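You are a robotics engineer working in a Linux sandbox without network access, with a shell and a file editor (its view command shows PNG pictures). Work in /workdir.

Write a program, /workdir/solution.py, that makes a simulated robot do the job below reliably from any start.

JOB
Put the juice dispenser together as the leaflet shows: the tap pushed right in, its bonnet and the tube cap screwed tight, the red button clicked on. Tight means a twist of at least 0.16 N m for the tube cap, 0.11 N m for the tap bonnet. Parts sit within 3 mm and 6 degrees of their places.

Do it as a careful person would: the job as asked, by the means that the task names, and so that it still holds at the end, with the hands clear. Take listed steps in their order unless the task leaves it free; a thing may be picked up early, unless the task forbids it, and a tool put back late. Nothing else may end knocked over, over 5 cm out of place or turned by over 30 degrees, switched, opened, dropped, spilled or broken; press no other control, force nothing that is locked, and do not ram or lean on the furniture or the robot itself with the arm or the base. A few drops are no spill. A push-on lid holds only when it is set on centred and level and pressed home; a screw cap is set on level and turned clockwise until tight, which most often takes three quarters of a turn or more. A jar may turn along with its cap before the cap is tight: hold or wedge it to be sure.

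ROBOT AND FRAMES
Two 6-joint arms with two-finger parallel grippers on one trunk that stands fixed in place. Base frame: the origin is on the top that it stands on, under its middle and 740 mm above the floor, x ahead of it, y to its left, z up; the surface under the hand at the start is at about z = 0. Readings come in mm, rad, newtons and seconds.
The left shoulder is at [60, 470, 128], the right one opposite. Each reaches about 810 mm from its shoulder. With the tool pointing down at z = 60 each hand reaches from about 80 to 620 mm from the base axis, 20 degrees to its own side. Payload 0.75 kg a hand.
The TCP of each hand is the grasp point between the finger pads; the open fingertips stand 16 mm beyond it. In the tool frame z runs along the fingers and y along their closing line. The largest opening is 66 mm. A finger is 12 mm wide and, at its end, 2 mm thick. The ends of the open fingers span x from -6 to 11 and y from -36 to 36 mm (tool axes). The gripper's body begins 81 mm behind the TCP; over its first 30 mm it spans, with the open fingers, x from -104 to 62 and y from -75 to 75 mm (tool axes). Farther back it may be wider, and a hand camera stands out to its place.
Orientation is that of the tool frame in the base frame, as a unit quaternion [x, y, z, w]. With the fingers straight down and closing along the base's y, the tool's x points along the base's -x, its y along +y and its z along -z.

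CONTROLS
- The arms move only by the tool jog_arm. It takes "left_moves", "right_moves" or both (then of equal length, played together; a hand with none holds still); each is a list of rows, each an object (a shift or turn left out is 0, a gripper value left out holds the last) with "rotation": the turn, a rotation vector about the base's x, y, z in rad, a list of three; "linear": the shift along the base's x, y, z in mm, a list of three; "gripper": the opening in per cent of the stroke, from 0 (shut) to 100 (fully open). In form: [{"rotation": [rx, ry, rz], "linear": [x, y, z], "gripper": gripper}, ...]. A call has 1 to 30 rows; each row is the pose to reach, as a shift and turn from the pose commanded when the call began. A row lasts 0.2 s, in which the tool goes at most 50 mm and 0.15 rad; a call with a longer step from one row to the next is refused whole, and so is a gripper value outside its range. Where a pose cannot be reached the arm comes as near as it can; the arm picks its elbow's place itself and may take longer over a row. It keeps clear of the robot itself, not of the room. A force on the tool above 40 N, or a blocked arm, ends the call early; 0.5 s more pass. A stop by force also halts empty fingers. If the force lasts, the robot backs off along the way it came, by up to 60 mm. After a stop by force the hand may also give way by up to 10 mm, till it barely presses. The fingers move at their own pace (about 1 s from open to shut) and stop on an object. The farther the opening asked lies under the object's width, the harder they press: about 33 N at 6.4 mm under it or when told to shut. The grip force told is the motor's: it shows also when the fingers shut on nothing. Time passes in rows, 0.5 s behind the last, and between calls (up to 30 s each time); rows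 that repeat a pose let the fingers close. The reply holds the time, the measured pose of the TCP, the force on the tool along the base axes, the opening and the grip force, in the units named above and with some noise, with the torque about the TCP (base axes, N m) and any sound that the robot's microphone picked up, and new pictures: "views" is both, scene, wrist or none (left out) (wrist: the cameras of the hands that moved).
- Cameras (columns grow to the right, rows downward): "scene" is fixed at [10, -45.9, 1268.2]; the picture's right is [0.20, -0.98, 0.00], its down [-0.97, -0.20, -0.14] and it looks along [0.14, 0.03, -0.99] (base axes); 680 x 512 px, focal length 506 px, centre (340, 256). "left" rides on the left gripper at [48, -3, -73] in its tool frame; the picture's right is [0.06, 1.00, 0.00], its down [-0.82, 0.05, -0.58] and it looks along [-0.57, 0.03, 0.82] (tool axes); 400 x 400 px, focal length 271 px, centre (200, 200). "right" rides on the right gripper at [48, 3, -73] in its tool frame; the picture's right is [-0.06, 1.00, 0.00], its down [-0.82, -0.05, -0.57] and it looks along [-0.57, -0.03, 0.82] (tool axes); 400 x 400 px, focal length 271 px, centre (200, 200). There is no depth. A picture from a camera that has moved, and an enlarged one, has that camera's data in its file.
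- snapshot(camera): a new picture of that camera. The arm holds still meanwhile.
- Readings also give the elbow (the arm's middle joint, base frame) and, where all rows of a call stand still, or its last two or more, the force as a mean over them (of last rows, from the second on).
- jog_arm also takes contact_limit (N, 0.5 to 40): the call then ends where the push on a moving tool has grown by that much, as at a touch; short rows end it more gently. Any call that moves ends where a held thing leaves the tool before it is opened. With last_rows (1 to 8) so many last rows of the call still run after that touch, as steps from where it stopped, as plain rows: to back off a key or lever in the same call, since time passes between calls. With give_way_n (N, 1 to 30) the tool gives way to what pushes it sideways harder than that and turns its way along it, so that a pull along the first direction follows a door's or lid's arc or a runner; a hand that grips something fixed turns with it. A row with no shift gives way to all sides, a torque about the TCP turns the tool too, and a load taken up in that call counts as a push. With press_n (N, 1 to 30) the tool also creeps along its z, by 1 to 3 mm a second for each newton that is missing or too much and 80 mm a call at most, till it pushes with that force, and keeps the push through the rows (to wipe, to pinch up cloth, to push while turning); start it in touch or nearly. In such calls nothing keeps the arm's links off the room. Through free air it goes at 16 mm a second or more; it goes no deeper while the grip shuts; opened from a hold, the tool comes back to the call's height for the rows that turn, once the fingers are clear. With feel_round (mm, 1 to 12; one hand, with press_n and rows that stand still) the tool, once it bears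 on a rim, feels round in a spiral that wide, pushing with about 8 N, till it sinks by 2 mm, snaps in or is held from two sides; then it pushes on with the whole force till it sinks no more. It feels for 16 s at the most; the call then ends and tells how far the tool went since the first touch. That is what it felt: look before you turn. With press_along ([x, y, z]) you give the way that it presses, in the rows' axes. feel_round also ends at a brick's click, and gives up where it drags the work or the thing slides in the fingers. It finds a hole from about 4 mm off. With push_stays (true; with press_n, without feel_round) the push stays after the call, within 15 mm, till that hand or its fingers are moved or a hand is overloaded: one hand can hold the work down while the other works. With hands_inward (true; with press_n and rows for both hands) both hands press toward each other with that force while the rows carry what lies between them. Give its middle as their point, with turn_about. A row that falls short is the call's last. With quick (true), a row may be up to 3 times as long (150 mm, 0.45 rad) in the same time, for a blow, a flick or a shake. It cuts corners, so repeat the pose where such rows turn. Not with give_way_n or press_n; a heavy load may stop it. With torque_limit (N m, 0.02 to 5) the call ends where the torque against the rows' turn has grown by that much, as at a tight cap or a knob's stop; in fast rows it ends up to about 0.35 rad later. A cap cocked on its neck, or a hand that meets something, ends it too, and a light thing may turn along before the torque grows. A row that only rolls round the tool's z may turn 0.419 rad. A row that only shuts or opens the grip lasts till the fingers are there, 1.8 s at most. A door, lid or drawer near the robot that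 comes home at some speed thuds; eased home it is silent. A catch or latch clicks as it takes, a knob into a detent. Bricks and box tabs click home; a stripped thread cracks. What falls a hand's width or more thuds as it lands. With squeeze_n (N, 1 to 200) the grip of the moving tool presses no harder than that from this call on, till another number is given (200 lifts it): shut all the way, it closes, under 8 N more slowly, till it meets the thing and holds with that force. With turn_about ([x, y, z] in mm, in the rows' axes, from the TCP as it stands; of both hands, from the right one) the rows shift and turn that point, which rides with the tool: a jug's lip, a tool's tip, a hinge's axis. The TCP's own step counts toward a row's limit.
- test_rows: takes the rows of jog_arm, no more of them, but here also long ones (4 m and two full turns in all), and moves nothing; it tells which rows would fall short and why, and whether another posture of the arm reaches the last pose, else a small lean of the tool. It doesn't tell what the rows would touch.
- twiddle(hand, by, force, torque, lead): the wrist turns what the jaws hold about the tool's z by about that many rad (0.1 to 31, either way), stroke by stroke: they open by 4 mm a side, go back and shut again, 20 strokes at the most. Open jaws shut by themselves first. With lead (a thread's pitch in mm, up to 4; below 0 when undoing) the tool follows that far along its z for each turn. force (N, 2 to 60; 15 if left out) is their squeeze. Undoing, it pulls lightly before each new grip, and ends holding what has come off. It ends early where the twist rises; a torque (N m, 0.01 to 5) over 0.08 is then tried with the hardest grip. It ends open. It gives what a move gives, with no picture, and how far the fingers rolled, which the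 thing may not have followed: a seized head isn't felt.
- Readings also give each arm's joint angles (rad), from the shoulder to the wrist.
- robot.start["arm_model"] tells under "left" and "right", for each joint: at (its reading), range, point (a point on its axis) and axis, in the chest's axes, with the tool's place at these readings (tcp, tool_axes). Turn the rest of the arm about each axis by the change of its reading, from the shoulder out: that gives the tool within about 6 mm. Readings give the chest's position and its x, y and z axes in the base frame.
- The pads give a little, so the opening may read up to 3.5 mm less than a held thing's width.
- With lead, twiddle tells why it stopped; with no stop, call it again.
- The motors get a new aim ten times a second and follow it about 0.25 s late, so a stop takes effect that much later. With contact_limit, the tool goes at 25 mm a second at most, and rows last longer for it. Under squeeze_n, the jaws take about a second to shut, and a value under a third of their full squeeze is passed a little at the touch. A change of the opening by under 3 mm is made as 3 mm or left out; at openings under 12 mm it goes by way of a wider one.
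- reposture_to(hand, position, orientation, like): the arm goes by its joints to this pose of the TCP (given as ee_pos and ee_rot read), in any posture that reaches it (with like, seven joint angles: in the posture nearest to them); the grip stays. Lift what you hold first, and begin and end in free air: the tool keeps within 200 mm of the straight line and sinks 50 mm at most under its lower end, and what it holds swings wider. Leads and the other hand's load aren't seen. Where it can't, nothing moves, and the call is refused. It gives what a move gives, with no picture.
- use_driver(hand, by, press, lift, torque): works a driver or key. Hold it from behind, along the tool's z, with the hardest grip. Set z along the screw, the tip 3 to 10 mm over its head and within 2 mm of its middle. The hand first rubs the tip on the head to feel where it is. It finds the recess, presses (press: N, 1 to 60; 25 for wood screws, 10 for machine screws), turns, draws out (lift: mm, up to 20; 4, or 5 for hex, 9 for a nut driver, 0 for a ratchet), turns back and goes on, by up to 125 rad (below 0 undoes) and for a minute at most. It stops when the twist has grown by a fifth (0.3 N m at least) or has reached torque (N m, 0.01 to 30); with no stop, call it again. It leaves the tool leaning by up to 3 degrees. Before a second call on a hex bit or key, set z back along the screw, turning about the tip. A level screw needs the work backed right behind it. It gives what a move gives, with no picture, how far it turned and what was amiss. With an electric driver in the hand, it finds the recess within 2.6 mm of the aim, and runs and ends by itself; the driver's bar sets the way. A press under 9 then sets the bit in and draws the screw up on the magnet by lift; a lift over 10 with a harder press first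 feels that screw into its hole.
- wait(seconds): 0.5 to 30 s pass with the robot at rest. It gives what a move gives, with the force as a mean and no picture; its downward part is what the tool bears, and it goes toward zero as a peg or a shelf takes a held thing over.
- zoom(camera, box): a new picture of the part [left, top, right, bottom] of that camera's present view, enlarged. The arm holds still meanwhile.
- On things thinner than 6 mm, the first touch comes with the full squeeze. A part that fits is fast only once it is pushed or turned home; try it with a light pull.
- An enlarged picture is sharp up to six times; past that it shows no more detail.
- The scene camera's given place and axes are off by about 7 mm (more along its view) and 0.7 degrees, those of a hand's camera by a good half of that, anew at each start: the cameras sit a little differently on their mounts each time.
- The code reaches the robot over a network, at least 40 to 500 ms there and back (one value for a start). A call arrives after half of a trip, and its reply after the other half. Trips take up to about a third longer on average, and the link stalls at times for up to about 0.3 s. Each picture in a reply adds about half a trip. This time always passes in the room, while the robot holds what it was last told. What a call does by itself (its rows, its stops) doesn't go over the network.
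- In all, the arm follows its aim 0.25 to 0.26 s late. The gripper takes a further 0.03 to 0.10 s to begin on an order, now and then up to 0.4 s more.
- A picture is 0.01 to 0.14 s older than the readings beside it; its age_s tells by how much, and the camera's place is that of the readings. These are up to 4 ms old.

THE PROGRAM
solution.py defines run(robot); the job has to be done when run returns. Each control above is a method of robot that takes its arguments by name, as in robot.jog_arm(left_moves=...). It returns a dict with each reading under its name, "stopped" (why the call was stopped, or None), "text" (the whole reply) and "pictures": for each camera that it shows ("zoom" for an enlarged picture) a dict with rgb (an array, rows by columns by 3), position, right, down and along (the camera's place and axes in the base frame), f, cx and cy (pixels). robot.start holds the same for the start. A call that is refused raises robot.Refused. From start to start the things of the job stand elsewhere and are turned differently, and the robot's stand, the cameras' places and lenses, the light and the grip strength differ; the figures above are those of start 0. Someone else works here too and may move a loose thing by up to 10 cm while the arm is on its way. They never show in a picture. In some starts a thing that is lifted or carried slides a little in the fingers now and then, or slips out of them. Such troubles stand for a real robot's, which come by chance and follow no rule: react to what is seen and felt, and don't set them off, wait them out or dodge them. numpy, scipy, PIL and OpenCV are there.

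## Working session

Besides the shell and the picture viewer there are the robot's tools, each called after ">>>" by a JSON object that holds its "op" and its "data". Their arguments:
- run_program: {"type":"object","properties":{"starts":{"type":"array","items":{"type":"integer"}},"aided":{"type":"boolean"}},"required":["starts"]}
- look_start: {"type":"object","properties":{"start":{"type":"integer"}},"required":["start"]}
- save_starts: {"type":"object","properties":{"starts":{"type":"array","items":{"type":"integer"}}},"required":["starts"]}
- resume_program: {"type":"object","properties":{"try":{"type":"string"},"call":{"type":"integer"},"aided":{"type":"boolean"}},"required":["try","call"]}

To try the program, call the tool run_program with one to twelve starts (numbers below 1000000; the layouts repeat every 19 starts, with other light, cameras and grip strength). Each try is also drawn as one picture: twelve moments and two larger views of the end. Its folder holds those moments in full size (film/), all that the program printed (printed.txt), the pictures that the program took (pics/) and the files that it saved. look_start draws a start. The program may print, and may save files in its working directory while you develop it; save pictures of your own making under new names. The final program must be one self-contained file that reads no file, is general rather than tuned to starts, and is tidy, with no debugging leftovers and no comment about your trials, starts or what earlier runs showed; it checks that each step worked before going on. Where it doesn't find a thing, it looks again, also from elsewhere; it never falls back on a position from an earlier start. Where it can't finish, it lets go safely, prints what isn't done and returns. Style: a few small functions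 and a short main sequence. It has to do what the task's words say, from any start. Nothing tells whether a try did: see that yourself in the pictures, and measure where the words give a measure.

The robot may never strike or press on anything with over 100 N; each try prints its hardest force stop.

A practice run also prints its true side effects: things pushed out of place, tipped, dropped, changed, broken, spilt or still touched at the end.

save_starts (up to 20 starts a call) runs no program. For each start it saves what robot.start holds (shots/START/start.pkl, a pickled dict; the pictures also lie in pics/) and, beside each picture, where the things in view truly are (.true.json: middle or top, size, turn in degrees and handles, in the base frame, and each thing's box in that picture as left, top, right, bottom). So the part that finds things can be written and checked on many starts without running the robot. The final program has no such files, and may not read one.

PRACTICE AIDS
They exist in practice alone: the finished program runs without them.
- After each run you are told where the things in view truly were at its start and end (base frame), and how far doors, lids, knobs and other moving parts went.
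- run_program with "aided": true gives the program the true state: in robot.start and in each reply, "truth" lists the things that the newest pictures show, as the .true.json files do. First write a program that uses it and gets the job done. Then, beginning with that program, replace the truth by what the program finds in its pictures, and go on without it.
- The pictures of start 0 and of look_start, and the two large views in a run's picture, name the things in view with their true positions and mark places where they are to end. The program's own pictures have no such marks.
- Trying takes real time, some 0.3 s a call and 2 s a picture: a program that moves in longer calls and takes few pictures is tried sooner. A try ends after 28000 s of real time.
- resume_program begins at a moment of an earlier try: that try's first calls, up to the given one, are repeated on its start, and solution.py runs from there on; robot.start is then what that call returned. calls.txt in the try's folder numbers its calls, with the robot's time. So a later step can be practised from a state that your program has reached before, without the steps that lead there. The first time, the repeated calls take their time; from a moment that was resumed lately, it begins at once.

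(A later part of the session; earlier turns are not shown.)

```bash
cd /workdir; cat src/d_robot.py src/e_handling.py
```

```text
# ---------------------------------------------------------------- the arms

FULL_GAP = 66.0
# Cross-sections of a finger: z, lowest x, highest x, inner and outer face beyond the half gap.
FINGER = np.array([(16, -3, 9, 0, 2), (8, -6, 12, 0.5, 5), (0, -8, 14, 1, 8), (-10, -12, 16, 2, 11), (-20, -15, 19, 2.5, 15),
                   (-30, -19, 23, 3, 20), (-40, -23, 27, 4, 25), (-52, -28, 35, 5, 28), (-62, -28, 33, 6, 28),
                   (-72, -20, 25, 6, 28)])
# Spheres (x, y, z, radius) that stand for the gripper's body and its cameras.
GRIPPER = np.array([(x, y, z, 10) for x in (-10, 14) for y in range(-68, 69, 17) for z in (-88, -98)]
                   + [(35, 0, -90, 8), (53, 0, -90, 17), (-50, 0, -128, 15), (-8, 0, -122, 36), (-8, 0, -160, 38), (0, 0, -200, 42)]
                   + [(x, y, z, 19) for x, z in ((-97, -119), (-80, -124)) for y in (-12, 12)], float)
COARSE = np.r_[0:8 * len(FINGER):7, -len(GRIPPER) - 14:0]
ARM_BASE = [Tube(113, -128, -44), Tube(50, -128, 50)]
PLAY = np.array([0.5] * 3 + [0.008] * 3)
# Half the dead band that friction leaves between each joint's command and its reading.
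DEAD_BAND = np.radians([0.1, 0.65, 0.55, 0.1, 0.2, 0.1])


def finger_corners(gap, side, grow=0.0):
    """Corners of one finger in the tool frame, four for each cross-section."""
    return np.array([[(x, side * (gap / 2 + y), z + grow) for x in (x0 - grow, x1 + grow) for y in (y0 - grow, y1 + grow)]
                     for z, x0, x1, y0, y1 in FINGER])


class Arm:
    """One arm. Its methods take true poses and make up for calibration errors and joint friction."""

    def __init__(self, cell, name, side):
        self.cell, self.name, self.side = cell, name, side
        self.held, self.grip = None, None
        self.read(cell.robot.start)
        self.command, self.sag = self.reading, np.zeros(6)
        self.lens = View(cell.robot.start['pictures'][name], self)

    def read(self, reply):
        self.reading = shift(*reply[self.name + '_ee_pos'])
        self.reading[:3, :3] = Rotation.from_quat(reply[self.name + '_ee_rot']).as_matrix()
        self.gap, self.force = reply[self.name + '_finger_gap'], np.array(reply[self.name + '_contact_force'])
        self.moment = np.array(reply[self.name + '_moment'])
        self.q = self.nearest(self.reading, np.delete(reply[self.name + '_joint angles'], 2))

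    def nearest(self, pose, q):
        """The joints for a pose, if they lie close to the given ones."""
        exact = joints_for(self.side, pose)
        return exact if np.abs(exact - q).max() < 0.5 else q

    @property
    def joints(self):
        return self.q + self.cell.survey.offsets(self.side)

    @property
    def pose(self):
        return chain(self.side, self.joints)[-1]

    @property
    def other(self):
        return next(arm for arm in self.cell.arms if arm is not self)

    def spheres(self, q, gap):
        """Centres and radii of spheres that fill the arm, for one posture or many."""
        frames = chain(self.side, q)
        fingers = np.concatenate([finger_corners(gap, side).reshape(-1, 3) for side in (-1, 1)])
        shoulder, elbow, wrist = (frames[j][..., None, :3, 3] for j in (1, 2, 4))
        share = np.linspace(0, 1, 7)[:, None]
        centres = [apply(frames[-1], np.r_[fingers, GRIPPER[:, :3]]),
                   elbow + share * (wrist - elbow), shoulder + share * (elbow - shoulder)]
        return np.concatenate(centres, -2), np.r_[np.zeros(len(fingers)), GRIPPER[:, 3], [38] * 7, [48] * 7]

    def room_beside(self, q, other_q):
        """The room between this arm and the other one, less the margin that the robot insists on."""
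        (own, radii), (others, sizes) = self.spheres(q, FULL_GAP), self.other.spheres(other_q, self.other.gap)
        gaps = norm(own[..., COARSE, None, :] - others[..., None, COARSE, :], axis=-1) - radii[COARSE, None] - sizes[COARSE]
        return gaps.min((-1, -2)) - 15

    def rows(self, poses):
        base = self.command
        return [{'linear': (pose[:3, 3] - base[:3, 3]).tolist(), 'rotation': to_vector(pose @ inv(base))[3:].tolist()}
                for pose in poses]

    def jog(self, poses, gap=None, **options):
        """Commands poses as the motors read them; tells why the motion stopped early, if it did."""
        poses = [step for a, b in zip([self.command, *poses], poses) for step in between(a, b, 45, 0.14)]
        for first in range(0, len(poses), 30):
            batch = poses[first:first + 30]
            rows = self.rows(batch)
            if gap is not None:
                rows[0]['gripper'] = float(np.clip(100 * gap / FULL_GAP, 0, 100))
            reply = self.cell.call('jog_arm', **{self.name + '_moves': rows}, **options)
            stopped = reply.get('stopped') or ('out of reach' if 'out of reach' in reply['text'] else None)
            self.command = batch[-1]
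            if stopped or 'press_n' in options or 'give_way_n' in options:
                self.command = chain(self.side, self.q + self.sag)[-1]
            if stopped:
                return stopped

    def follow(self, path, pace=35, free=True, **options):
        """Goes through postures, leading each joint by its dead band; free means that nothing is touched."""
        start = anchor = self.q
        lead, way, poses = self.nearest(self.command, start) - start, np.zeros(6), []
        for goal in np.array(path) - self.cell.survey.offsets(self.side):
            goal = np.where(np.abs(goal - anchor) > 0.0008, goal, anchor)
            way = np.where(goal != anchor, np.sign(goal - anchor), way)
            lead = np.where(way != 0, self.sag + way * DEAD_BAND, lead)
            probe = chain(self.side, np.linspace(anchor, goal, 9))[-1]
            length, angle = np.max([apart(a, b) for a, b in zip(probe, probe[1:])], axis=0) * 8
            count = int(max(length / pace, angle / min(0.1, pace / 150))) + 1
            poses += list(chain(self.side, np.linspace(anchor, goal, count + 1)[1:] + lead)[-1])
            anchor = goal
        stopped = self.jog(poses + poses[-1:], **options)
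        if free and not stopped:
            lag = self.nearest(self.command, self.q) - self.q
            moved = (way != 0) & (np.abs(self.q - start) > 0.002)
            self.sag = np.where(moved, lag - way * DEAD_BAND, np.clip(self.sag, lag - DEAD_BAND, lag + DEAD_BAND))
        return stopped

    def glide(self, goal, pace=12, **options):
        """Moves the tool on a straight line."""
        path = joints_for(self.side, np.array(between(self.pose, goal, pace, 0.08)))
        if np.isnan(path).any() or np.abs(np.diff(np.r_[[self.joints], path], axis=0)).max() > 1:
            raise Trouble(f'the {self.name} arm cannot go straight to its goal')
        return self.follow(path, 1.3 * pace, **options)

    def settle(self, goal, tolerance=(0.6, 0.6, 1.5)):
        """Creeps up to a pose in free air, till it is within the tolerances along the base's axes."""
        for attempt in range(12):
            error = np.r_[goal[:3, 3] - self.pose[:3, 3], to_vector(goal @ inv(self.pose))[3:]]
            if (np.abs(error) < np.r_[tolerance, [0.012] * 3] * (1 + attempt / 10)).all():
                break
            if self.jog([nudged(self.command, 0.65 * error)]):
                break

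    def push(self, goal, way, force, beyond=4.0, step=3.0, give=0.0):
        """Presses on along a direction till the force is met or the goal is passed; tells how far short it ended.

        The tool keeps to the line through the goal, or gives way sideways by so many mm a newton.
        """
        for _ in range(40):
            error = np.r_[goal[:3, 3] - self.pose[:3, 3], to_vector(goal @ inv(self.pose))[3:]]
            short, pressure = error[:3] @ way, -self.force @ way
            if pressure > force or short < -beyond:
                break
            error[:3] -= short * way
            error = 0.6 * (error - error.clip(-PLAY, PLAY))
            if give:
                error[:3] = give * (self.force + pressure * way)
            command = nudged(self.command, error + np.r_[step * way, 0, 0, 0])
            if self.jog([command, command]):
                break
        return (goal[:3, 3] - self.pose[:3, 3]) @ way

    def relax(self):
        """Takes the strain off the joints without moving."""
        self.jog(between(self.command, chain(self.side, self.q + self.sag)[-1], 6, 0.03))

    def set_gap(self, gap, **options):
        self.jog([self.command], gap, **options)


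# ---------------------------------------------------------------- the workplace

class Thing:
    def __init__(self, name):
        self.name, self.model, self.pose, self.place = name, MODELS[name], None, None


class Cell:
    """The robot, what it knows about the things, and ways to look and to move among them."""

    def __init__(self, robot):
        self.robot, self.survey = robot, Survey()
        self.things = {name: Thing(name) for name in MODELS}
        self.things['pole'].pose = np.eye(4)
        self.arms = self.left, self.right = Arm(self, 'left', 1), Arm(self, 'right', -1)
        self.random = np.random.default_rng(0)

    def call(self, control, **arguments):
        self.reply = getattr(self.robot, control)(**arguments)
        for arm in self.arms:
            if arm.name + '_ee_pos' in self.reply:
                arm.read(self.reply)
            if arm.held:
                arm.held.pose = arm.pose @ arm.grip
        return self.reply

    def expect(self, thing, pose, covariance):
        """Notes that a thing now rests about there."""
        thing.pose, thing.place = pose, self.survey.add_place(pose, covariance)

    def hand_view(self, arm, point=None, zoom=2):
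        """A new picture from the hand, enlarged about the point if one is given."""
        if point is None:
            view = View(self.call('snapshot', camera=arm.name)['pictures'][arm.name], arm)
        else:
            lens, half = arm.lens, arm.lens.size / 2 / zoom
            middle = np.clip(lens.pixels(apply(inv(arm.pose @ self.survey.mount(lens)), point)), half, lens.size - half)
            box = np.r_[middle - half, middle + half].astype(int).tolist()
            view = View(self.call('zoom', camera=arm.name, box=box)['pictures']['zoom'], arm)
        into = inv(self.survey.mount(view))
        for side in -1, 1:
            corners = apply(into, finger_corners(arm.gap, side, 1.2))
            for a, b in zip(corners[:8], corners[1:]):
                view.cover(np.r_[a, b])
        return view

    def known(self, but=()):
        return [thing for thing in self.things.values() if thing.pose is not None and thing not in but]

    def match(self, view, thing, guess, covariance):
        into = inv(self.survey.camera(view)[0])
        view.blockers = [(other.model, into @ other.pose) for other in self.known(but=[thing])]
        return best_fit(view, thing.model, guess, covariance)

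    def sight(self, view, thing, least=0.4):
        """Measures a resting thing in a view; tells whether it was there."""
        fit = self.match(view, thing, *self.survey.predict(view, thing.place))
        if fit.score < least * CLARITY.get(thing.name, 1) or fit.surprise > 6:
            return False
        self.survey.add(view, thing.place, fit)
        self.survey.solve()
        thing.pose = self.survey.camera(view)[0] @ fit.pose
        return True

    def sight_held(self, view, least=0.35):
        """Measures how the held thing sits in the fingers, where it may have slid down; tells whether it was there."""
        arm, mount = view.arm, self.survey.mount(view)
        carry = adjoint(inv(arm.grip))
        play = carry @ np.diag(np.square([2, 1, 2, 0.03, 0.05, 0.02])) @ carry.T
        down = -arm.pose[Z, :3] * (1, 0, 1)
        fits = [self.match(view, arm.held, inv(mount) @ shift(*slid * down) @ arm.grip, play) for slid in (0, 6, 12, 18)]
        fit = max(fits, key=lambda fit: fit.score - 0.03 * fits.index(fit))
        if fit.score < least * CLARITY.get(arm.held.name, 1):
            return False
        arm.grip = mount @ fit.pose
        arm.held.pose = arm.pose @ arm.grip
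        return True

    def clearance(self, arm, q, gap=None, but=(), load=None):
        """The least distance from the arm, and from a load (thing, grip), to everything else."""
        centres, radii = arm.spheres(q, arm.gap if gap is None else gap)
        room = np.min(centres[..., Z] - radii + 15 * (radii == 0), axis=-1)
        room = np.minimum(room, np.min((distance(ARM_BASE, shift(*SHOULDER[arm.side]), centres) - radii)[..., :-14], -1))
        if load:
            points = apply(load[1], surface_points(load[0].name))
            centres = np.concatenate([centres, apply(chain(arm.side, q)[-1], points)], -2)
            radii, but = np.r_[radii, np.zeros(len(points))], [*but, load[0]]
            room = np.minimum(room, np.min(centres[..., -len(points):, Z], axis=-1))
        for thing in self.known(but):
            near = norm(centres[..., :2] - thing.pose[:2, 3], axis=-1) - radii < EXTENT[thing.name] + 40
            if near.any():
                gaps = np.full(near.shape, 40.0)
                gaps[near] = distance(thing.model, thing.pose, centres[near]) - np.broadcast_to(radii, near.shape)[near]
                room = np.minimum(room, gaps.min(-1))
        return np.minimum(room, arm.room_beside(q, arm.other.joints))

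    def route(self, arm, goal, gap, margin):
        """The shortest chain of postures to the goal that keeps the margin, if a random roadmap holds one."""
        ends, load = np.array([arm.joints, goal]), arm.held and (arm.held, arm.grip)
        tips, rooms = chain(arm.side, ends)[-1][:, :3, 3], self.clearance(arm, ends, gap, load=load) - 2

        def clear(q):
            needed = rooms + 0.25 * norm(chain(arm.side, q)[-1][:, None, :3, 3] - tips, axis=2)
            return self.clearance(arm, q, gap, load=load) > np.minimum(needed.min(1), margin)

        def passable(a, b):
            return clear(np.linspace(a, b, int(np.abs(b - a).max() / 0.04) + 2)).all()

        if passable(*ends):
            return [goal]
        share, back, fold, scatter = self.random.uniform((-0.4, -0.1, -0.5, 0), (1.4, 1, 0.9, 0.8), (400, 4)).T
        nodes = ends[0] + share.clip(0, 1)[:, None] * (goal - ends[0]) + self.random.normal(size=(400, 6)) * scatter[:, None] ** 3
        nodes[:, [1, 2, 4]] += np.c_[-back, fold, back - fold] * np.sqrt(scatter)[:, None]
        nodes = nodes.clip(LOWEST, HIGHEST)
        nodes = np.r_[ends, nodes[clear(nodes)][:160]]
        costs, tested = norm((nodes[:, None] - nodes) * (1, 1, 1, 0.7, 0.7, 0.3), axis=2) ** 1.3 + 0.1, set()
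        for _ in range(400):
            before, way = dijkstra(costs, indices=1, return_predecessors=True)[1], [0]
            while way[-1] != 1 and before[0] >= 0:
                way.append(before[way[-1]])
            for a, b in set(zip(way, way[1:])) - tested:
                if not passable(nodes[a], nodes[b]):
                    costs[a, b] = costs[b, a] = np.inf
                    break
                tested.add((a, b))
            else:
                return list(nodes[way[1:]])

    def travel(self, arm, goal, gap=None):
        """Takes the arm to a posture, or to a pose, through free air."""
        q = goal if goal.ndim == 1 else joints_for(arm.side, goal)
        if slack(q) < -0.1:
            raise Trouble(f'the {arm.name} arm cannot reach its goal')
        path = next(filter(None, (self.route(arm, q, max(arm.gap, gap or 0), margin) for margin in (22, 16, 10))), None)
        if not path:
            raise Trouble(f'the {arm.name} arm finds no free way')
        stopped = arm.follow(path, 25 if arm.held else 35, gap=gap)
        if stopped:
            raise Trouble(f'the {arm.name} arm was stopped: {stopped}')


def surface_points(name):
    """Points that outline a thing's solid shapes."""
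    return np.vstack([apply(s.place, s.edges(np.array([1e3, 0, 0]), 12)[0]) for s in MODELS[name] if s.solid and s.drawn]
                     or [MODELS[name][1].edges(None, 12)[0]])


EXTENT = {name: norm(surface_points(name)[:, :2], axis=1).max() for name in MODELS}


# ---------------------------------------------------------------- looking with a hand

HAND_CAMERA = np.array([48, 0, -73.0])
FREE_SIGHT = np.array([-np.sin(0.36), 0, np.cos(0.36)])


def viewpoints(cell, arm, point, distances, room, count=400):
    """Free postures in which the hand's camera sees the point ahead of the fingers."""
    rnd = cell.random
    poses = turn(Z, rnd.uniform(-PI, PI, count)) @ turn(Y, rnd.uniform(0, 0.8, count)) @ turn(Z, rnd.uniform(-PI, PI, count))
    poses = poses @ turn(Y, PI)
    poses[:, :3, 3] = point - np.einsum('nij,nj->ni', poses[:, :3, :3],
                                        HAND_CAMERA + rnd.uniform(*distances, (count, 1)) * FREE_SIGHT)
    q = joints_for(arm.side, poses[(poses[:, 2, :3] @ FREE_SIGHT) < -0.7])
    q = q[(slack(q) > 0.05) & (np.abs(q[:, 3]) < 1.3)]
    return q[cell.clearance(arm, q, FULL_GAP) > room] if len(q) else q


def sight_all(cell, view, first):
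    """Measures one thing, and then the others that show well."""
    if not cell.sight(view, first):
        return False
    into = inv(cell.survey.camera(view)[0])
    for thing in cell.known(but=[first]):
        if thing.name in ('stand', 'block', 'grid', 'holder', 'cap', 'tank') and thing.place is not None:
            if view.shows(apply(into @ thing.pose, surface_points(thing.name))).mean() > 0.7:
                cell.sight(view, thing, 0.5)
    return True


def calibrate(cell, arm):
    """Looks at the stand from very different postures."""
    stand = cell.things['stand']
    choices = viewpoints(cell, arm, apply(stand.pose, np.array([0, -20, 100])), (260, 380), 39, 1500)
    weights, chosen = np.array([2, 2, 2, 1.5, 1.5, 0.8]), [choices[norm(choices - arm.joints, axis=1).argmin()]]
    for _ in range(5):
        chosen.append(choices[norm((choices[:, None] - chosen) * weights, axis=2).min(1).argmax()])
    seen = 0
    while chosen:
        cell.travel(arm, chosen.pop(int(norm(np.array(chosen) - arm.joints, axis=1).argmin())), FULL_GAP)
        seen += sight_all(cell, cell.hand_view(arm), stand)
    if seen < 3:
        raise Trouble(f'the {arm.name} hand does not see the stand')


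# ---------------------------------------------------------------- grasps

def from_above(z, tilts, x=2.0):
    """Tool poses that close along y on a point at this height, leaning by the given angles."""
    return np.array([shift(z=z) @ turn(Y, PI + tilt) @ shift(-x, 0, -10) for tilt in tilts])


TILTS = np.radians([0, 8, -8, 16, -16, 24, -24, 32, -32, 40, -40])
HALVES, ROUND = circle(2), circle(36)
# For each part: its width in the fingers, its grasps, and the turns that leave it the same.
GRASPS = {
    'pan': (56, np.concatenate([shift(x) @ from_above(12.5, TILTS) for x in (0, 20, -20, 32, -32)]), HALVES),
    'grid': (46, np.concatenate([shift(x) @ from_above(20.5, TILTS) for x in (0, 20, -20, 30, -30)]), HALVES),
    'block': (56, np.concatenate([shift(x) @ from_above(15, TILTS) for x in (0, 5, -5)]), HALVES),
    'tank': (3, np.concatenate([turn(Z, a) @ shift(y=r) @ from_above(102, TILTS) for a in circle(24) for r in (-63.5, 63.5)]), [0]),
    'tap': (55, np.array([shift(z=-4.5) @ turn(Z, tilt) @ turn(Y, PI / 2) @ turn(Z, a) @ shift(-2.5, 0, -9)
                          for tilt in TILTS for a in (PI / 2, -PI / 2)]), [0]),
    'plunger': (7, from_above(43, TILTS), ROUND),
    'bonnet': (32.6, from_above(9, TILTS, 0), ROUND),
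    'button': (22, from_above(9, TILTS), ROUND),
    'tube': (40, from_above(104, TILTS), ROUND),
    'cap': (48.6, from_above(9, TILTS, 0), ROUND),
    'lid': (25.4, from_above(39.5, TILTS), ROUND),
}


def opening(thing):
    return min(FULL_GAP, GRASPS[thing.name][0] + 22)


def effort(cell, arm, poses, offsets, gap, but):
    """How awkward it is to be at each pose and at these offsets from it; infinite where it cannot be."""
    ways = np.stack([poses] + [offset @ poses for offset in offsets], 1)
    q = joints_for(arm.side, ways)
    free = slack(q).min(1)
    free[np.abs(q[:, 1:] - q[:, :1]).max((1, 2)) > 1] = -1
    cost, ok = np.full(len(poses), np.inf), free > 0
    if ok.any():
        room = cell.clearance(arm, q[ok], gap, but).min(1)
        cost[ok] = (np.where(room > 0, 0.08 * np.maximum(15 - room, 0), np.inf)
                    + 4 * np.maximum(0.35 - free[ok], 0) + 0.1 * np.abs(q[ok, 0, 5]))
    return cost


def best_turn(cell, arm, thing, pose, grasps, offsets, gap):
    """For each grasp the least effort with the thing at this pose, and the tool pose that gives it."""
    poses = (pose @ turn(Z, GRASPS[thing.name][2]))[None] @ grasps[:, None]
    cost = effort(cell, arm, poses.reshape(-1, 4, 4), offsets, gap, [thing]).reshape(poses.shape[:2])
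    return cost.min(1), poses[np.arange(len(grasps)), cost.argmin(1)]


def plan_grasp(cell, arm, thing, goal, away):
    """The effort and the grasp with which the arm best takes the thing from where it is to the goal."""
    width, grasps, _ = GRASPS[thing.name]
    fetch, poses = best_turn(cell, arm, thing, thing.pose, grasps, [shift(z=30), shift(z=60)], opening(thing))
    bring, _ = best_turn(cell, arm, thing, goal, grasps, [shift(*away / 2), shift(*away)], width + 4)
    lean, slant = (np.arccos((-poses[:, Z, :3] @ way).clip(-1, 1)) for way in ((0, 0, 1), FREE_SIGHT))
    cost = fetch + bring + 2 * lean + slant + 0.01 * np.abs(grasps[:, X, 3])
    return cost.min(), inv(thing.pose) @ poses[cost.argmin()]


def pick(cell, arm, thing, grasp):
    """Closes in on the thing by sight, grips it and lifts it; tells whether it is in the hand."""
    cell.travel(arm, shift(z=60) @ thing.pose @ grasp, opening(thing))
    for height in 25, 0:
        if not cell.sight(cell.hand_view(arm), thing):
            return False
        arm.glide(shift(z=height + 5) @ thing.pose @ grasp)
        arm.settle(shift(z=height) @ thing.pose @ grasp, (1.5, 1.5, 3) if height else (0.8, 0.8, 1.0))
    before = arm.pose
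    arm.set_gap(0)
    arm.held, arm.grip, thing.place = thing, inv(before) @ thing.pose, None
    arm.glide(shift(z=40) @ arm.pose)
    return cell.sight_held(cell.hand_view(arm))
```

```bash
cd /workdir; cat dev/ex.py dev/dbg.py dev/build.py dev/fits.py
```

```text
from dbg import *
def hover(c,arm,thing,goal,target,away,steps,spin=None):
    tool=lambda d: shift(*away*d)@goal()@inv(arm.grip)
    c.travel(arm,tool(steps[0]))
    for d in steps[1:]:
        v=c.hand_view(arm); c.sight_held(v); c.sight(v,target)
        if d!=steps[-1] or 1: arm.glide(tool(d+3),pace=8)
        arm.settle(tool(d),(.6,.6,1.5) if d==steps[-1] else (1.2,1.2,3)); state(arm,'hover',tool(d))
    return tool
def seen(c,arm,thing,goal,target):
    v=c.hand_view(arm); c.sight(v,target)
    c.sight_held(v) if arm.held else c.sight(v,thing)
    log('in place',vec(inv(goal())@thing.pose))
def release(c,arm,thing,gap,back):
    arm.set_gap(gap); arm.held=None; state(arm,'open')
    c.expect(thing,thing.pose,spread(2,1,.02,.02)); arm.glide(shift(*back)@arm.pose)
def fetch(c,arm,thing,goal0,away):
    t=time.time(); cost,g=plan_grasp(c,arm,thing,goal0(),away); log(thing.name,'cost',cost,vec(g),time.time()-t)
    cost,poses=best_turn(c,arm,thing,goal0(),g[None],[shift(*away/2),shift(*away)],GRASPS[thing.name][0]+4)
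    spin=inv(goal0())@poses[0]@inv(g)
    log(pick(c,arm,thing,g)); state(arm,'picked'); log('grip',vec(arm.grip@g))
    return lambda: goal0()@spin
UP=np.array([0,0,1.])
def side(c,arm,point,direction,dist=(120,150),room=25):
    rnd=c.random; n=4000
    P=turn(Z,rnd.uniform(-PI,PI,n))@turn(Y,rnd.uniform(0.9,1.7,n))@turn(Z,rnd.uniform(-PI,PI,n))@turn(Y,PI)
    P[:,:3,3]=point-np.einsum('nij,nj->ni',P[:,:3,:3],HAND_CAMERA+rnd.uniform(*dist,(n,1))*FREE_SIGHT)
    q=joints_for(arm.side,P); ok=slack(q)>.1; q,P=q[ok],P[ok]; ok=c.clearance(arm,q,66)>room; q,P=q[ok],P[ok]
    c.travel(arm,q[((P[:,:3,:3]@FREE_SIGHT)@direction).argmax()],66)
def zoomed(c,arm,point,tag,half=50):
    v=c.hand_view(arm); u=v.pixels(apply(inv(c.survey.camera(v)[0]),point)); u=np.clip(u,half,400-half)
    p=c.call('zoom',camera=arm.name,box=[int(u[0]-half),int(u[1]-half),int(u[0]+half),int(u[1]+half)])['pictures']['zoom']
    log('zoom',p['rgb'].shape,p['f']); dump(((p['rgb']/255.)**.55*255).astype(np.uint8),tag)
def brace(c,arm,force=6,busy=None):
    tank=c.things['tank']
    G=np.array([turn(Z,a)@shift(0,63.5,120)@turn(Z,b)@turn(X,PI/2+.36)@turn(Z,roll)@shift(x,0,8) for a in np.radians([45,-45,55,-55]) for b in np.radians(range(-50,51,10)) for roll,x in((PI/2,11.3),(-PI/2,-15.7))])
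    P=tank.pose@G; cost=effort(c,arm,shift(z=14)@P,[shift(z=25)],0,[])+np.tile(np.repeat(np.abs(np.radians(range(-50,51,10))),2),4)*.5
    ok=np.isfinite(cost); room=np.min([arm.room_beside(joints_for(arm.side,P[ok]),q) for q in busy],0)
    cost[ok]+=np.where(room>0,.05*np.maximum(40-room,0),np.inf); log('room',room[cost[ok].argmin()],ok.sum())
    g=G[cost.argmin()]; log('brace',cost.min(),cost.argmin(),vec(g)); assert np.isfinite(cost.min())
    c.travel(arm,shift(z=35)@tank.pose@g,0); arm.glide(shift(z=14)@tank.pose@g); arm.settle(shift(z=12)@tank.pose@g,(2,2,2))
    arm.glide(shift(z=6)@tank.pose@g,pace=3); state(arm,'near',tank.pose@g); f0=arm.force[2]
    log('short',arm.push(tank.pose@g,-UP,force+f0,10,2)); state(arm,'braced',tank.pose@g); log('lag',arm.command[:3,3]-arm.pose[:3,3]); return g
def over_stem(c,arm,spin,contact,seat):
    """contact, seat: heights of the held thing's foot below the stem's top"""
    T=c.things; tap,pl=T['tap'],T['plunger']; thing=arm.held
    def tool(d,b=0,e=(0,0)):
        top=apply(pl.pose,np.array([0,0,50.2])); return shift(*top)@turn(Z,heading(tap.pose))@shift(z=d)@spin@inv(arm.grip)@shift(e[0]-b,e[1])
    c.travel(arm,tool(25,30))
    for e in((0,0),(.8,0),(-.8,0),(0,0),(1.4,0),(-1.4,0)):
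        for d,b in((25,30),(9,21)):
            arm.glide(tool(d,b)); v=c.hand_view(arm,tap.pose[:3,3]+(0,0,45),2.2); c.sight_held(v); state(arm.other,'brace'); assert c.sight(v,tap)
            c.expect(pl,tap.pose@shift(z=-6.3),spread(1.,.7,.04,.01)); c.sight(v,pl); log('tap',vec(inv(T['stand'].pose)@tap.pose),'pl',vec(inv(tap.pose)@pl.pose))
        arm.glide(tool(8,0,e),pace=6); arm.settle(tool(6,0,e),(1,1,2)); arm.glide(tool(contact+4,0,e),pace=5)
        arm.settle(tool(contact+3,0,e),(.35,.35,1)); state(arm,'hover',tool(contact+3,0,e)); truth(c,thing.name,'plunger')
        arm.glide(tool(seat,0,e),pace=3,free=False); state(arm,'down',tool(seat,0,e)); truth(c,thing.name,'plunger','tap')
        if arm.pose[2,3]-tool(seat)[2,3]<3.5: return tool
        arm.glide(tool(12,0,e),pace=5)
import sys,pickle,time,os; sys.path.insert(0,'/workdir/dev')
import numpy as np, cv2, sol
from sol import *
np.set_printoptions(precision=1,suppress=True,linewidth=200)
NAMES={'dispenser stand':'stand','drip pan':'pan','drip grid':'grid','cooling block':'block','juice tank':'tank','tap body':'tap','valve plunger':'plunger','ice tube':'tube','tank lid':'lid','tap bonnet':'bonnet','tap button':'button','tube cap':'cap','tap holder':'holder','leaflet':'leaflet'}
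class S: keep=True; calls=0; n=0; truth={}; log=None; t0=time.time(); cell=None
def log(*a):
    if S.log is None: S.log=open('log.txt','a')
    print(*a,file=S.log,flush=True)
def tpose(t):
    n=NAMES[t['name']]; M=shift(*t['centre'])@turn(Z,np.radians(t['yaw']))
    if n=='tap': return M@(turn(Z,-PI/2)@turn(Y,PI/2) if t['tilt']>45 else np.eye(4))@shift(0,-22,4.3)
    M[2,3]=t['foot_top_z'][0] if t['tilt']<1 else t['centre'][2]-t['size'][2]/2
    return M@shift(y={'stand':44.3,'tank':11.3}.get(n,0))
def note(reply):
    for t in reply.get('truth') or []:
        if t['name'] in NAMES: S.truth[NAMES[t['name']]]=t
def vec(M):
    v=to_vector(M); return np.r_[v[:3],np.degrees(v[3:])]
def overlay(view,model,pose,text='',scale=1.5):
    im=cv2.resize(((view.rgb/255.)**.7*255).astype(np.uint8),None,fx=scale,fy=scale,interpolation=cv2.INTER_CUBIC)
    own,pts,uv,n,_=view.project(model,pose,5)
    for u,v in (uv+.5)*scale-.5: cv2.circle(im,(int(round(u*8)),int(round(v*8))),7,(0,255,0),-1,cv2.LINE_AA,3)
    cv2.putText(im,text,(3,16),0,.55,(255,0,255),1,cv2.LINE_AA); return im
def dump(im,name=''):
    os.makedirs('fit',exist_ok=True); cv2.imwrite('fit/%03d_%s.jpg'%(S.n,name),im[...,::-1],[1,88]); S.n+=1
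def wrap(cls,name,after):
    f=getattr(cls,name)
    def g(*a,**k):
        r=f(*a,**k); after(r,*a,**k); return r
    setattr(cls,name,g)
def on_call(r,cell,control,**k):
    S.calls+=1; note(r); S.cell=cell
    extra=' / '.join(l for l in r['text'].split('\n') if l.strip() and not l.startswith(('left_','right_','chest','time_s','truth','pictures')) and 'joints allow a turn' not in l)
    if control not in('snapshot','zoom') and (r.get('stopped') or control!='jog_arm' or set(k)&{'press_n','give_way_n'} or extra):
        log('  #%d t=%.0f'%(S.calls,r.get('time_s',0)),control,{a:b for a,b in k.items() if 'moves' not in a},'STOP:',r.get('stopped'),'|',extra[:500])
wrap(Cell,'call',on_call)
def on_match(fit,cell,view,thing,guess,cov):
    W=cell.survey.camera(view)[0]@fit.pose; e=''
    if thing.name in S.truth and view.arm: e='vs truth %s'%vec(inv(tpose(S.truth[thing.name]))@W)
    log('  fit %d %s %s score %.2f n %d surprise %.1f moved'%(S.n,view.arm.name if view.arm else 'scene',thing.name,fit.score,fit.count,getattr(fit,'surprise',-1)),vec(inv(guess)@fit.pose),e)
    os.makedirs('fit',exist_ok=True); pickle.dump(dict(name=thing.name,rgb=view.rgb,f=view.f,centre=view.centre,mask=view.mask.astype(bool),blockers=[(next(n for n in MODELS if MODELS[n] is m),p) for m,p in view.blockers],guess=guess,cov=cov,pose=fit.pose,camera=cell.survey.camera(view)[0],truth=S.truth.get(thing.name),held=bool(view.arm and view.arm.held is thing)),open('fit/p%03d_%s.pkl'%(S.n,thing.name),'wb')) if S.keep else 0
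    dump(overlay(view,thing.model,fit.pose,'%d %s %.2f'%(S.n,thing.name,fit.score),1.5 if view.arm else 1),thing.name)
wrap(Cell,'match',on_match)
def state(arm,tag='',goal=None):
    log(tag,arm.name,'at',arm.pose[:3,3],'' if goal is None else 'err %s'%np.r_[arm.pose[:3,3]-goal[:3,3],vec(arm.pose@inv(goal))[3:]],'F',arm.force,'M',arm.moment.tolist(),'gap',arm.gap)
def truth(cell,*names):
    cell.call('snapshot',camera='scene')
    for n in names:
        t=S.truth[n]; log('  TRUTH',n,t['centre'],'yaw',t['yaw'],'tilt',t['tilt'],t['foot_top_z'],'in stand',vec(inv(tpose(S.truth['stand']))@tpose(t)))
def shot(cell,cam,point=None,size=120,tag='shot'):
    p=cell.call('snapshot',camera=cam)['pictures'][cam] if cam!='scene' or point is None else cell.robot.start['pictures'].get('scene') or cell.scene0
    if point is not None:
        v=View(p); X_=apply(inv(v.mount),np.array(point,float)); u=v.pixels(X_); W,H=v.size; hh=min(H/2,max(H/12,size/2*v.f/X_[2])); hw=hh*W/H
        u=np.clip(u,(hw,hh),(W-hw,H-hh)); p=cell.call('zoom',camera=cam,box=[int(x) for x in(u[0]-hw,u[1]-hh,u[0]+hw,u[1]+hh)])['pictures']['zoom']
    im=((p['rgb']/255.)**.7*255).astype(np.uint8); im=cv2.resize(im,None,fx=1.5,fy=1.5,interpolation=cv2.INTER_CUBIC) if cam!='scene' else im
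    cv2.putText(im,'%d %s'%(S.n,tag),(3,16),0,.55,(255,0,255),1,cv2.LINE_AA); dump(im,tag)
def checkpoint(cell,name):
    robot,cell.robot=cell.robot,None
    sv=cell.survey; keep=[]
    for v,_,_ in sv.sightings: keep.append((v,dict(v.__dict__))); 
    for v,_ in keep: v.rgb=v.image=v.maps=v.mask=None; v.blockers=[]
    reply,cell.reply=cell.reply,None
    pickle.dump((cell,S.calls,S.truth),open(name+'.pkl','wb')); cell.robot=robot; cell.reply=reply
    for v,d in keep[::-1]: v.__dict__.update(d)
    log('CHECKPOINT',name,'call',S.calls); print('checkpoint',name,S.calls)
def restore(robot,path):
    cell,S.calls,S.truth=pickle.load(open('/workdir/runs/'+path+'.pkl','rb')); cell.robot=robot; cell.reply=robot.start; S.cell=cell
    for t in cell.things.values(): t.model=MODELS[t.name]
    for a in cell.arms:
        if not hasattr(a,'lens'): a.lens=next(v for v,_,_ in cell.survey.sightings if v.arm is a)
    return cell
def from_truth(cell,start):
    import json
    cell.scene0=cell.robot.start['pictures']['scene']
    for s in('scene','left','right'):
        for t in json.load(open(f'/workdir/shots/{start%19}/pics/000_{s}.true.json'))['things']:
            if t['name'] in NAMES: S.truth[NAMES[t['name']]]=t
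    note(cell.robot.start); rng=np.random.default_rng(1)
    for n,t in S.truth.items():
        M=shift(*rng.normal(0,3,2))@tpose(t); c=adjoint(inv(M)@shift(*M[:3,3]))
        cell.expect(cell.things[n],M,c@spread(8,0.3,0.003,0.06)@c.T)

def timed(cls,name):
    f=getattr(cls,name)
    def g(*a,**k):
        t=time.time(); r=f(*a,**k)
        if time.time()-t>1.0: log('  slow',name,'%.1fs'%(time.time()-t),len(r) if isinstance(r,list) else None)
        return r
    setattr(cls,name,g)
timed(Cell,'route')
import glob
open('/workdir/dev/sol.py','w').write(''.join(open(f).read() for f in sorted(glob.glob('/workdir/src/*.py'))))
import sys,glob,cv2,numpy as np
run,idx=sys.argv[1],eval(sys.argv[2]); cols=int(sys.argv[3]) if len(sys.argv)>3 else 3; size=int(sys.argv[4]) if len(sys.argv)>4 else 500
run=sorted(glob.glob('/workdir/runs/*'+run+'*'))[-1]
ims=[]
for i in idx:
    f=glob.glob(run+'/fit/%03d_*'%i)
    if not f: continue
    im=cv2.imread(f[0]); h,w=im.shape[:2]; im=im[:,(w-h)//2:(w+h)//2] if w>h and len(sys.argv)<6 else im
    im=cv2.resize(im,(size*im.shape[1]//im.shape[0],size),interpolation=cv2.INTER_AREA); cv2.putText(im,f[0].split('/')[-1][:-4],(3,size-6),0,.5,(0,255,255),1,cv2.LINE_AA); ims.append(im)
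w=max(i.shape[1] for i in ims); ims=[np.pad(i,((0,0),(0,w-i.shape[1]),(0,0))) for i in ims]; cols=min(cols,len(ims))
while len(ims)%cols: ims.append(ims[0]*0)
cv2.imwrite('/workdir/pics/a.png',np.vstack([np.hstack(ims[i:i+cols]) for i in range(0,len(ims),cols)]))
```

```bash
cd /workdir; for r in 047 051 059 061 062; do echo "=== $r"; cat runs/${r}_start16/solution.py; done
```

```text
=== 047
import sys; sys.path.insert(0,'/workdir/dev')
from ex import *
def tr(c):
    c.call('snapshot',camera='right'); t=S.truth; return 'bonnet %s %s yaw %s tilt %s | tap %s yaw %s tilt %s'%(t['bonnet']['centre'],t['bonnet']['foot_top_z'],t['bonnet']['yaw'],t['bonnet']['tilt'],t['tap']['centre'],t['tap']['yaw'],t['tap']['tilt'])
def run(robot):
    c=restore(robot,'043_start16/boset'); T=c.things; st=T['stand']; tap=T['tap']; tank=T['tank']; L,R=c.arms; pl=T['plunger']; bo=T['bonnet']
    P0=R.pose; R.held=None; S.calls=410
    for a in c.arms: a.read(robot.start)
    R.command=chain(-1,R.q+R.sag)[-1]; R.set_gap(42)
    P=P0.copy(); P[:3,3]=(139,-7,188.5)
    for stroke in range(8):
        R.glide(P); R.settle(P,(1,1,1)); R.set_gap(0); state(R,'grip'); base=R.command
        for k in range(1,6):
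            s=R.jog([base@turn(Z,.2*k)]*3); log('%d %d'%(stroke,k),R.pose[:3,3],'yaw %.1f lag %.1f'%(np.degrees(heading(R.pose)),vec(R.command@inv(R.reading))[5]),'F',R.force,'M',R.moment.tolist(),s)
            if abs(R.moment[2])>.3: break
        log(tr(c)); tight=abs(R.moment[2])>.3
        R.set_gap(41); state(R,'open'); log(tr(c))
        if tight: break
    checkpoint(c,'tight'); shot(c,'right',tag='end')
=== 051
import sys; sys.path.insert(0,'/workdir/dev')
from ex import *
def tr(c):
    c.call('snapshot',camera='right'); t=S.truth; return 'button %s %s tilt %s | tap %s tilt %s | tank %s tilt %s'%(t['button']['centre'],t['button']['foot_top_z'],t['button']['tilt'],t['tap']['centre'],t['tap']['tilt'],t['tank']['centre'],t['tank']['tilt'])
def run(robot):
    c=restore(robot,'049_start16/buset'); T=c.things; L,R=c.arms
    L.command=chain(1,L.q+L.sag)[-1]; g=L.pose
    L.push(g,-UP,22,15,2); state(L,'braced',g); log('lag',vec(L.command@inv(L.reading)),L.command[:3,3]-L.reading[:3,3]); log(tr(c))
    g=R.pose
    for k in range(14):
        R.push(g,-UP,R.force[2]+.01,15,1.5) if 0 else None
        e=g[:3,3]-R.pose[:3,3]; e[2]=0
        R.jog([nudged(R.command,np.r_[.5*e+(0,0,-2),0,0,0])]*3); state(R,'press %d'%k,g); log('   mean',c.reply.get('right_mean force'),c.reply.get('left_mean force'),L.pose[:3,3],[x for x in c.reply if 'sound' in x]); log(tr(c))
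        if R.force[2]>28: break
    checkpoint(c,'pressed')
=== 059
import sys; sys.path.insert(0,'/workdir/dev')
from ex import *
def tr(c):
    c.call('snapshot',camera='right'); t=S.truth; return ' | '.join('%s %s %s yaw %s tilt %s'%(n,t[n]['centre'],t[n]['foot_top_z'],t[n]['yaw'],t[n]['tilt']) for n in('cap','tube','tank'))
def run(robot):
    c=restore(robot,'052_start16/button'); T=c.things; L,R=c.arms; tank=T['tank']; tube=T['tube']; st=T['stand']; cap=T['cap']
    c.expect(tank,st.pose@shift(z=135),spread(1.2,.3,.001,.04))
    goal0=lambda: tank.pose@shift(z=4)
    goal=fetch(c,R,tube,goal0,np.array([0,0,135.]))
    tool=lambda d,e=(0,0): shift(e[0],e[1],d)@goal()@inv(R.grip)
    c.travel(R,tool(132)); v=c.hand_view(R); c.sight_held(v); c.sight(v,tank); c.sight(v,st); log(tr(c))
    for d in 60,26:
        R.glide(tool(d+3),pace=10); R.settle(tool(d),(1,1,1.5)); state(R,'hover',tool(d)); v=c.hand_view(R); c.sight_held(v); c.sight(v,tank); log(tr(c))
    for e in (0,0),(1.5,0),(-1.5,0),(0,1.5),(0,-1.5):
        R.settle(tool(21,e),(.5,.5,1.5)); log(tr(c))
        R.glide(tool(8,e),pace=3,free=False); state(R,'down',tool(0)); log(tr(c))
        if R.pose[2,3]<tool(13)[2,3]: break
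        R.glide(tool(24,e),pace=4)
    R.glide(tool(0,e),pace=3,free=False); state(R,'down',tool(0)); log(tr(c))
    R.relax()
    R.set_gap(50); R.held=None; c.expect(tube,tank.pose@shift(z=4),spread(1,2,.02,.02)); R.glide(shift(z=45)@R.pose); log(tr(c))
    v=c.hand_view(R); assert c.sight(v,tube); log('tube in tank',vec(inv(tank.pose)@tube.pose)); checkpoint(c,'tube')
    GRASPS['cap']=(48.6,from_above(9,[0],0),ROUND)
    goal0=lambda: tube.pose@shift(z=114)
    cost,g=plan_grasp(c,R,cap,cap.pose,np.array([0,0,25.])); log(cost,pick(c,R,cap,g))
    P=np.array([goal0()@turn(Z,a)@inv(R.grip) for a in ROUND]); q=joints_for(-1,P)
    spin=turn(Z,ROUND[np.abs(q[:,5]+2.5).argmin()])
    tool=lambda d,b=0: shift(z=d)@goal0()@spin@inv(R.grip)@shift(-b)
    c.travel(R,shift(-10,-35,0)@tool(18))
    v=c.hand_view(R); c.sight_held(v); c.sight(v,tube); c.sight(v,tank)
    R.glide(tool(11)); R.settle(tool(9),(.5,.5,1)); state(R,'hover',tool(9)); log(tr(c))
    R.glide(tool(0),pace=3,free=False); state(R,'down',tool(0)); log(tr(c))
    for k in range(1): R.jog([nudged(R.command,np.r_[0,0,-2,0,0,0])]*3); state(R,'lower',tool(0)); log(tr(c))
    checkpoint(c,'capset'); base=R.command; log(np.degrees(R.q))
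    for k in range(1,14):
        s=R.jog([base@turn(Z,.4*k)]*3); log('%d'%(k),R.pose[:3,3],'q6 %.1f lag %.1f'%(np.degrees(R.q[5]),vec(R.command@inv(R.reading))[5]),'F',R.force,'M',R.moment.tolist(),s)
        if k%2: log(tr(c))
        if abs(R.moment[2])>.3 or s or abs(R.q[5])>2.6 and k>3: break
    checkpoint(c,'turned')
=== 061
import sys; sys.path.insert(0,'/workdir/dev')
from ex import *
def tr(c):
    c.call('snapshot',camera='right'); t=S.truth; return ' | '.join('%s %s %s yaw %s tilt %s'%(n,t[n]['centre'],t[n]['foot_top_z'],t[n]['yaw'],t[n]['tilt']) for n in('cap','tube','tank'))+' rel %d'%((t['tube']['yaw']-t['cap']['yaw'])%360)
def run(robot):
    c=restore(robot,'059_start16/capset'); T=c.things; L,R=c.arms; tank=T['tank']; tube=T['tube']; st=T['stand']; cap=T['cap']
    log(tr(c)); assert S.truth['tube']['tilt']<5
    P=R.pose.copy(); P[:3,:3]=(turn(Z,heading(P)+PI)@turn(Y,PI))[:3,:3]; P[:2,3]=tube.pose[:2,3]; R.held=None; log(vec(inv(R.pose)@P))
    for stroke,force in enumerate((14,14,18,25,30,30)):
        for k in range(0,13):
            G=P@turn(Z,.4*k); e=np.r_[G[:3,3]-R.pose[:3,3],vec(G@inv(R.pose@turn(Z,.4*(k>0))))[3:5]*PI/180,0]*.6; e[2]=np.clip((R.force[2]-force)*.25,-3,3)
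            cmd=nudged(R.command,e)@turn(Z,.4*(k>0))
            s=R.jog([cmd]*3); log('%d %d'%(stroke,k),R.pose[:3,3],'q6 %.1f lag %.1f'%(np.degrees(R.q[5]),vec(R.command@inv(R.reading))[5]),'F',R.force,'M',R.moment.tolist(),'gap',R.gap,s)
            if k%4==0 or R.moment[2]>.09: log(tr(c))
            if abs(R.moment[2])>.3 or s: break
        if abs(R.moment[2])>.3 or s: break
        R.relax(); R.set_gap(58); log('open',tr(c)); P[2,3]=S.truth['cap']['centre'][2]+10
        R.follow([joints_for(-1,P)]); R.settle(P,(1,1,1)); R.set_gap(0); state(R,'regrip',P)
    log(tr(c))
=== 062
import sys; sys.path.insert(0,'/workdir/dev')
from ex import *
def tr(c):
    c.call('snapshot',camera='right'); t=S.truth; return ' | '.join('%s %s yaw %s tilt %s'%(n,t[n]['centre'],t[n]['yaw'],t[n]['tilt']) for n in('cap','tube','tank'))+' rel %d'%((t['tube']['yaw']-t['cap']['yaw'])%360)
def run(robot):
    c=restore(robot,'059_start16/capset'); T=c.things; L,R=c.arms; tank=T['tank']; tube=T['tube']; st=T['stand']; cap=T['cap']
    R.held=None
    for a in c.arms: a.read(robot.start)
    R.command=chain(-1,R.q+R.sag)[-1]; log(tr(c)); state(R,'start')
    foot=tube.pose[:3,3]; way=SHOULDER[-1]-foot; a=np.arctan2(way[1],way[0])
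    P=R.pose.copy(); P[:3,:3]=(turn(Z,heading(P)+PI)@turn(Y,PI))[:3,:3]; P[:2,3]=tube.pose[:2,3]
    pivot=shift(*foot)@turn(Z,a)@shift(x=20)
    def G(t,r): return pivot@turn(Y,t)@inv(pivot)@P@turn(Z,r)
    def step(t,r,force,tag,prev):
        g=G(t,r); g0=G(*prev); e=np.r_[g0[:3,3]-R.pose[:3,3],to_vector(g0@inv(R.pose))[3:]]; z=g[:3,2]
        e[:3]-=(e[:3]@z)*z; e[3:]-=(e[3:]@z)*z; e*=.5; e[:3]+=z*np.clip((force+R.force@z)*.2,-2,2)
        s=R.jog([g@inv(g0)@nudged(R.command,e)]*3)
        log(tag,'t %.1f r %.2f'%(np.degrees(t),r),'err',vec(inv(g)@R.pose),'F',R.force@R.pose[:3,:3],'M',np.round(R.moment@R.pose[:3,:3],2).tolist(),'gap',R.gap,s); log('     ',tr(c))
    prev=(0,0)
    for k in range(4): step(0,0,12,'press',prev)
    for t in np.radians([3,6,8,10,11,12,13]): step(t,0,12,'tilt',prev); prev=(t,0)
    for r in np.arange(1,9)*.07:
        step(t,r,12,'twist',prev); prev=(t,r)
        if abs(R.moment@R.pose[:3,2])>.35: break
    for t in np.radians([10,6,3,0]): step(t,r-.05,8,'back',prev); prev=(t,r-.05)
    R.relax(); R.set_gap(58); log('open',tr(c))
```

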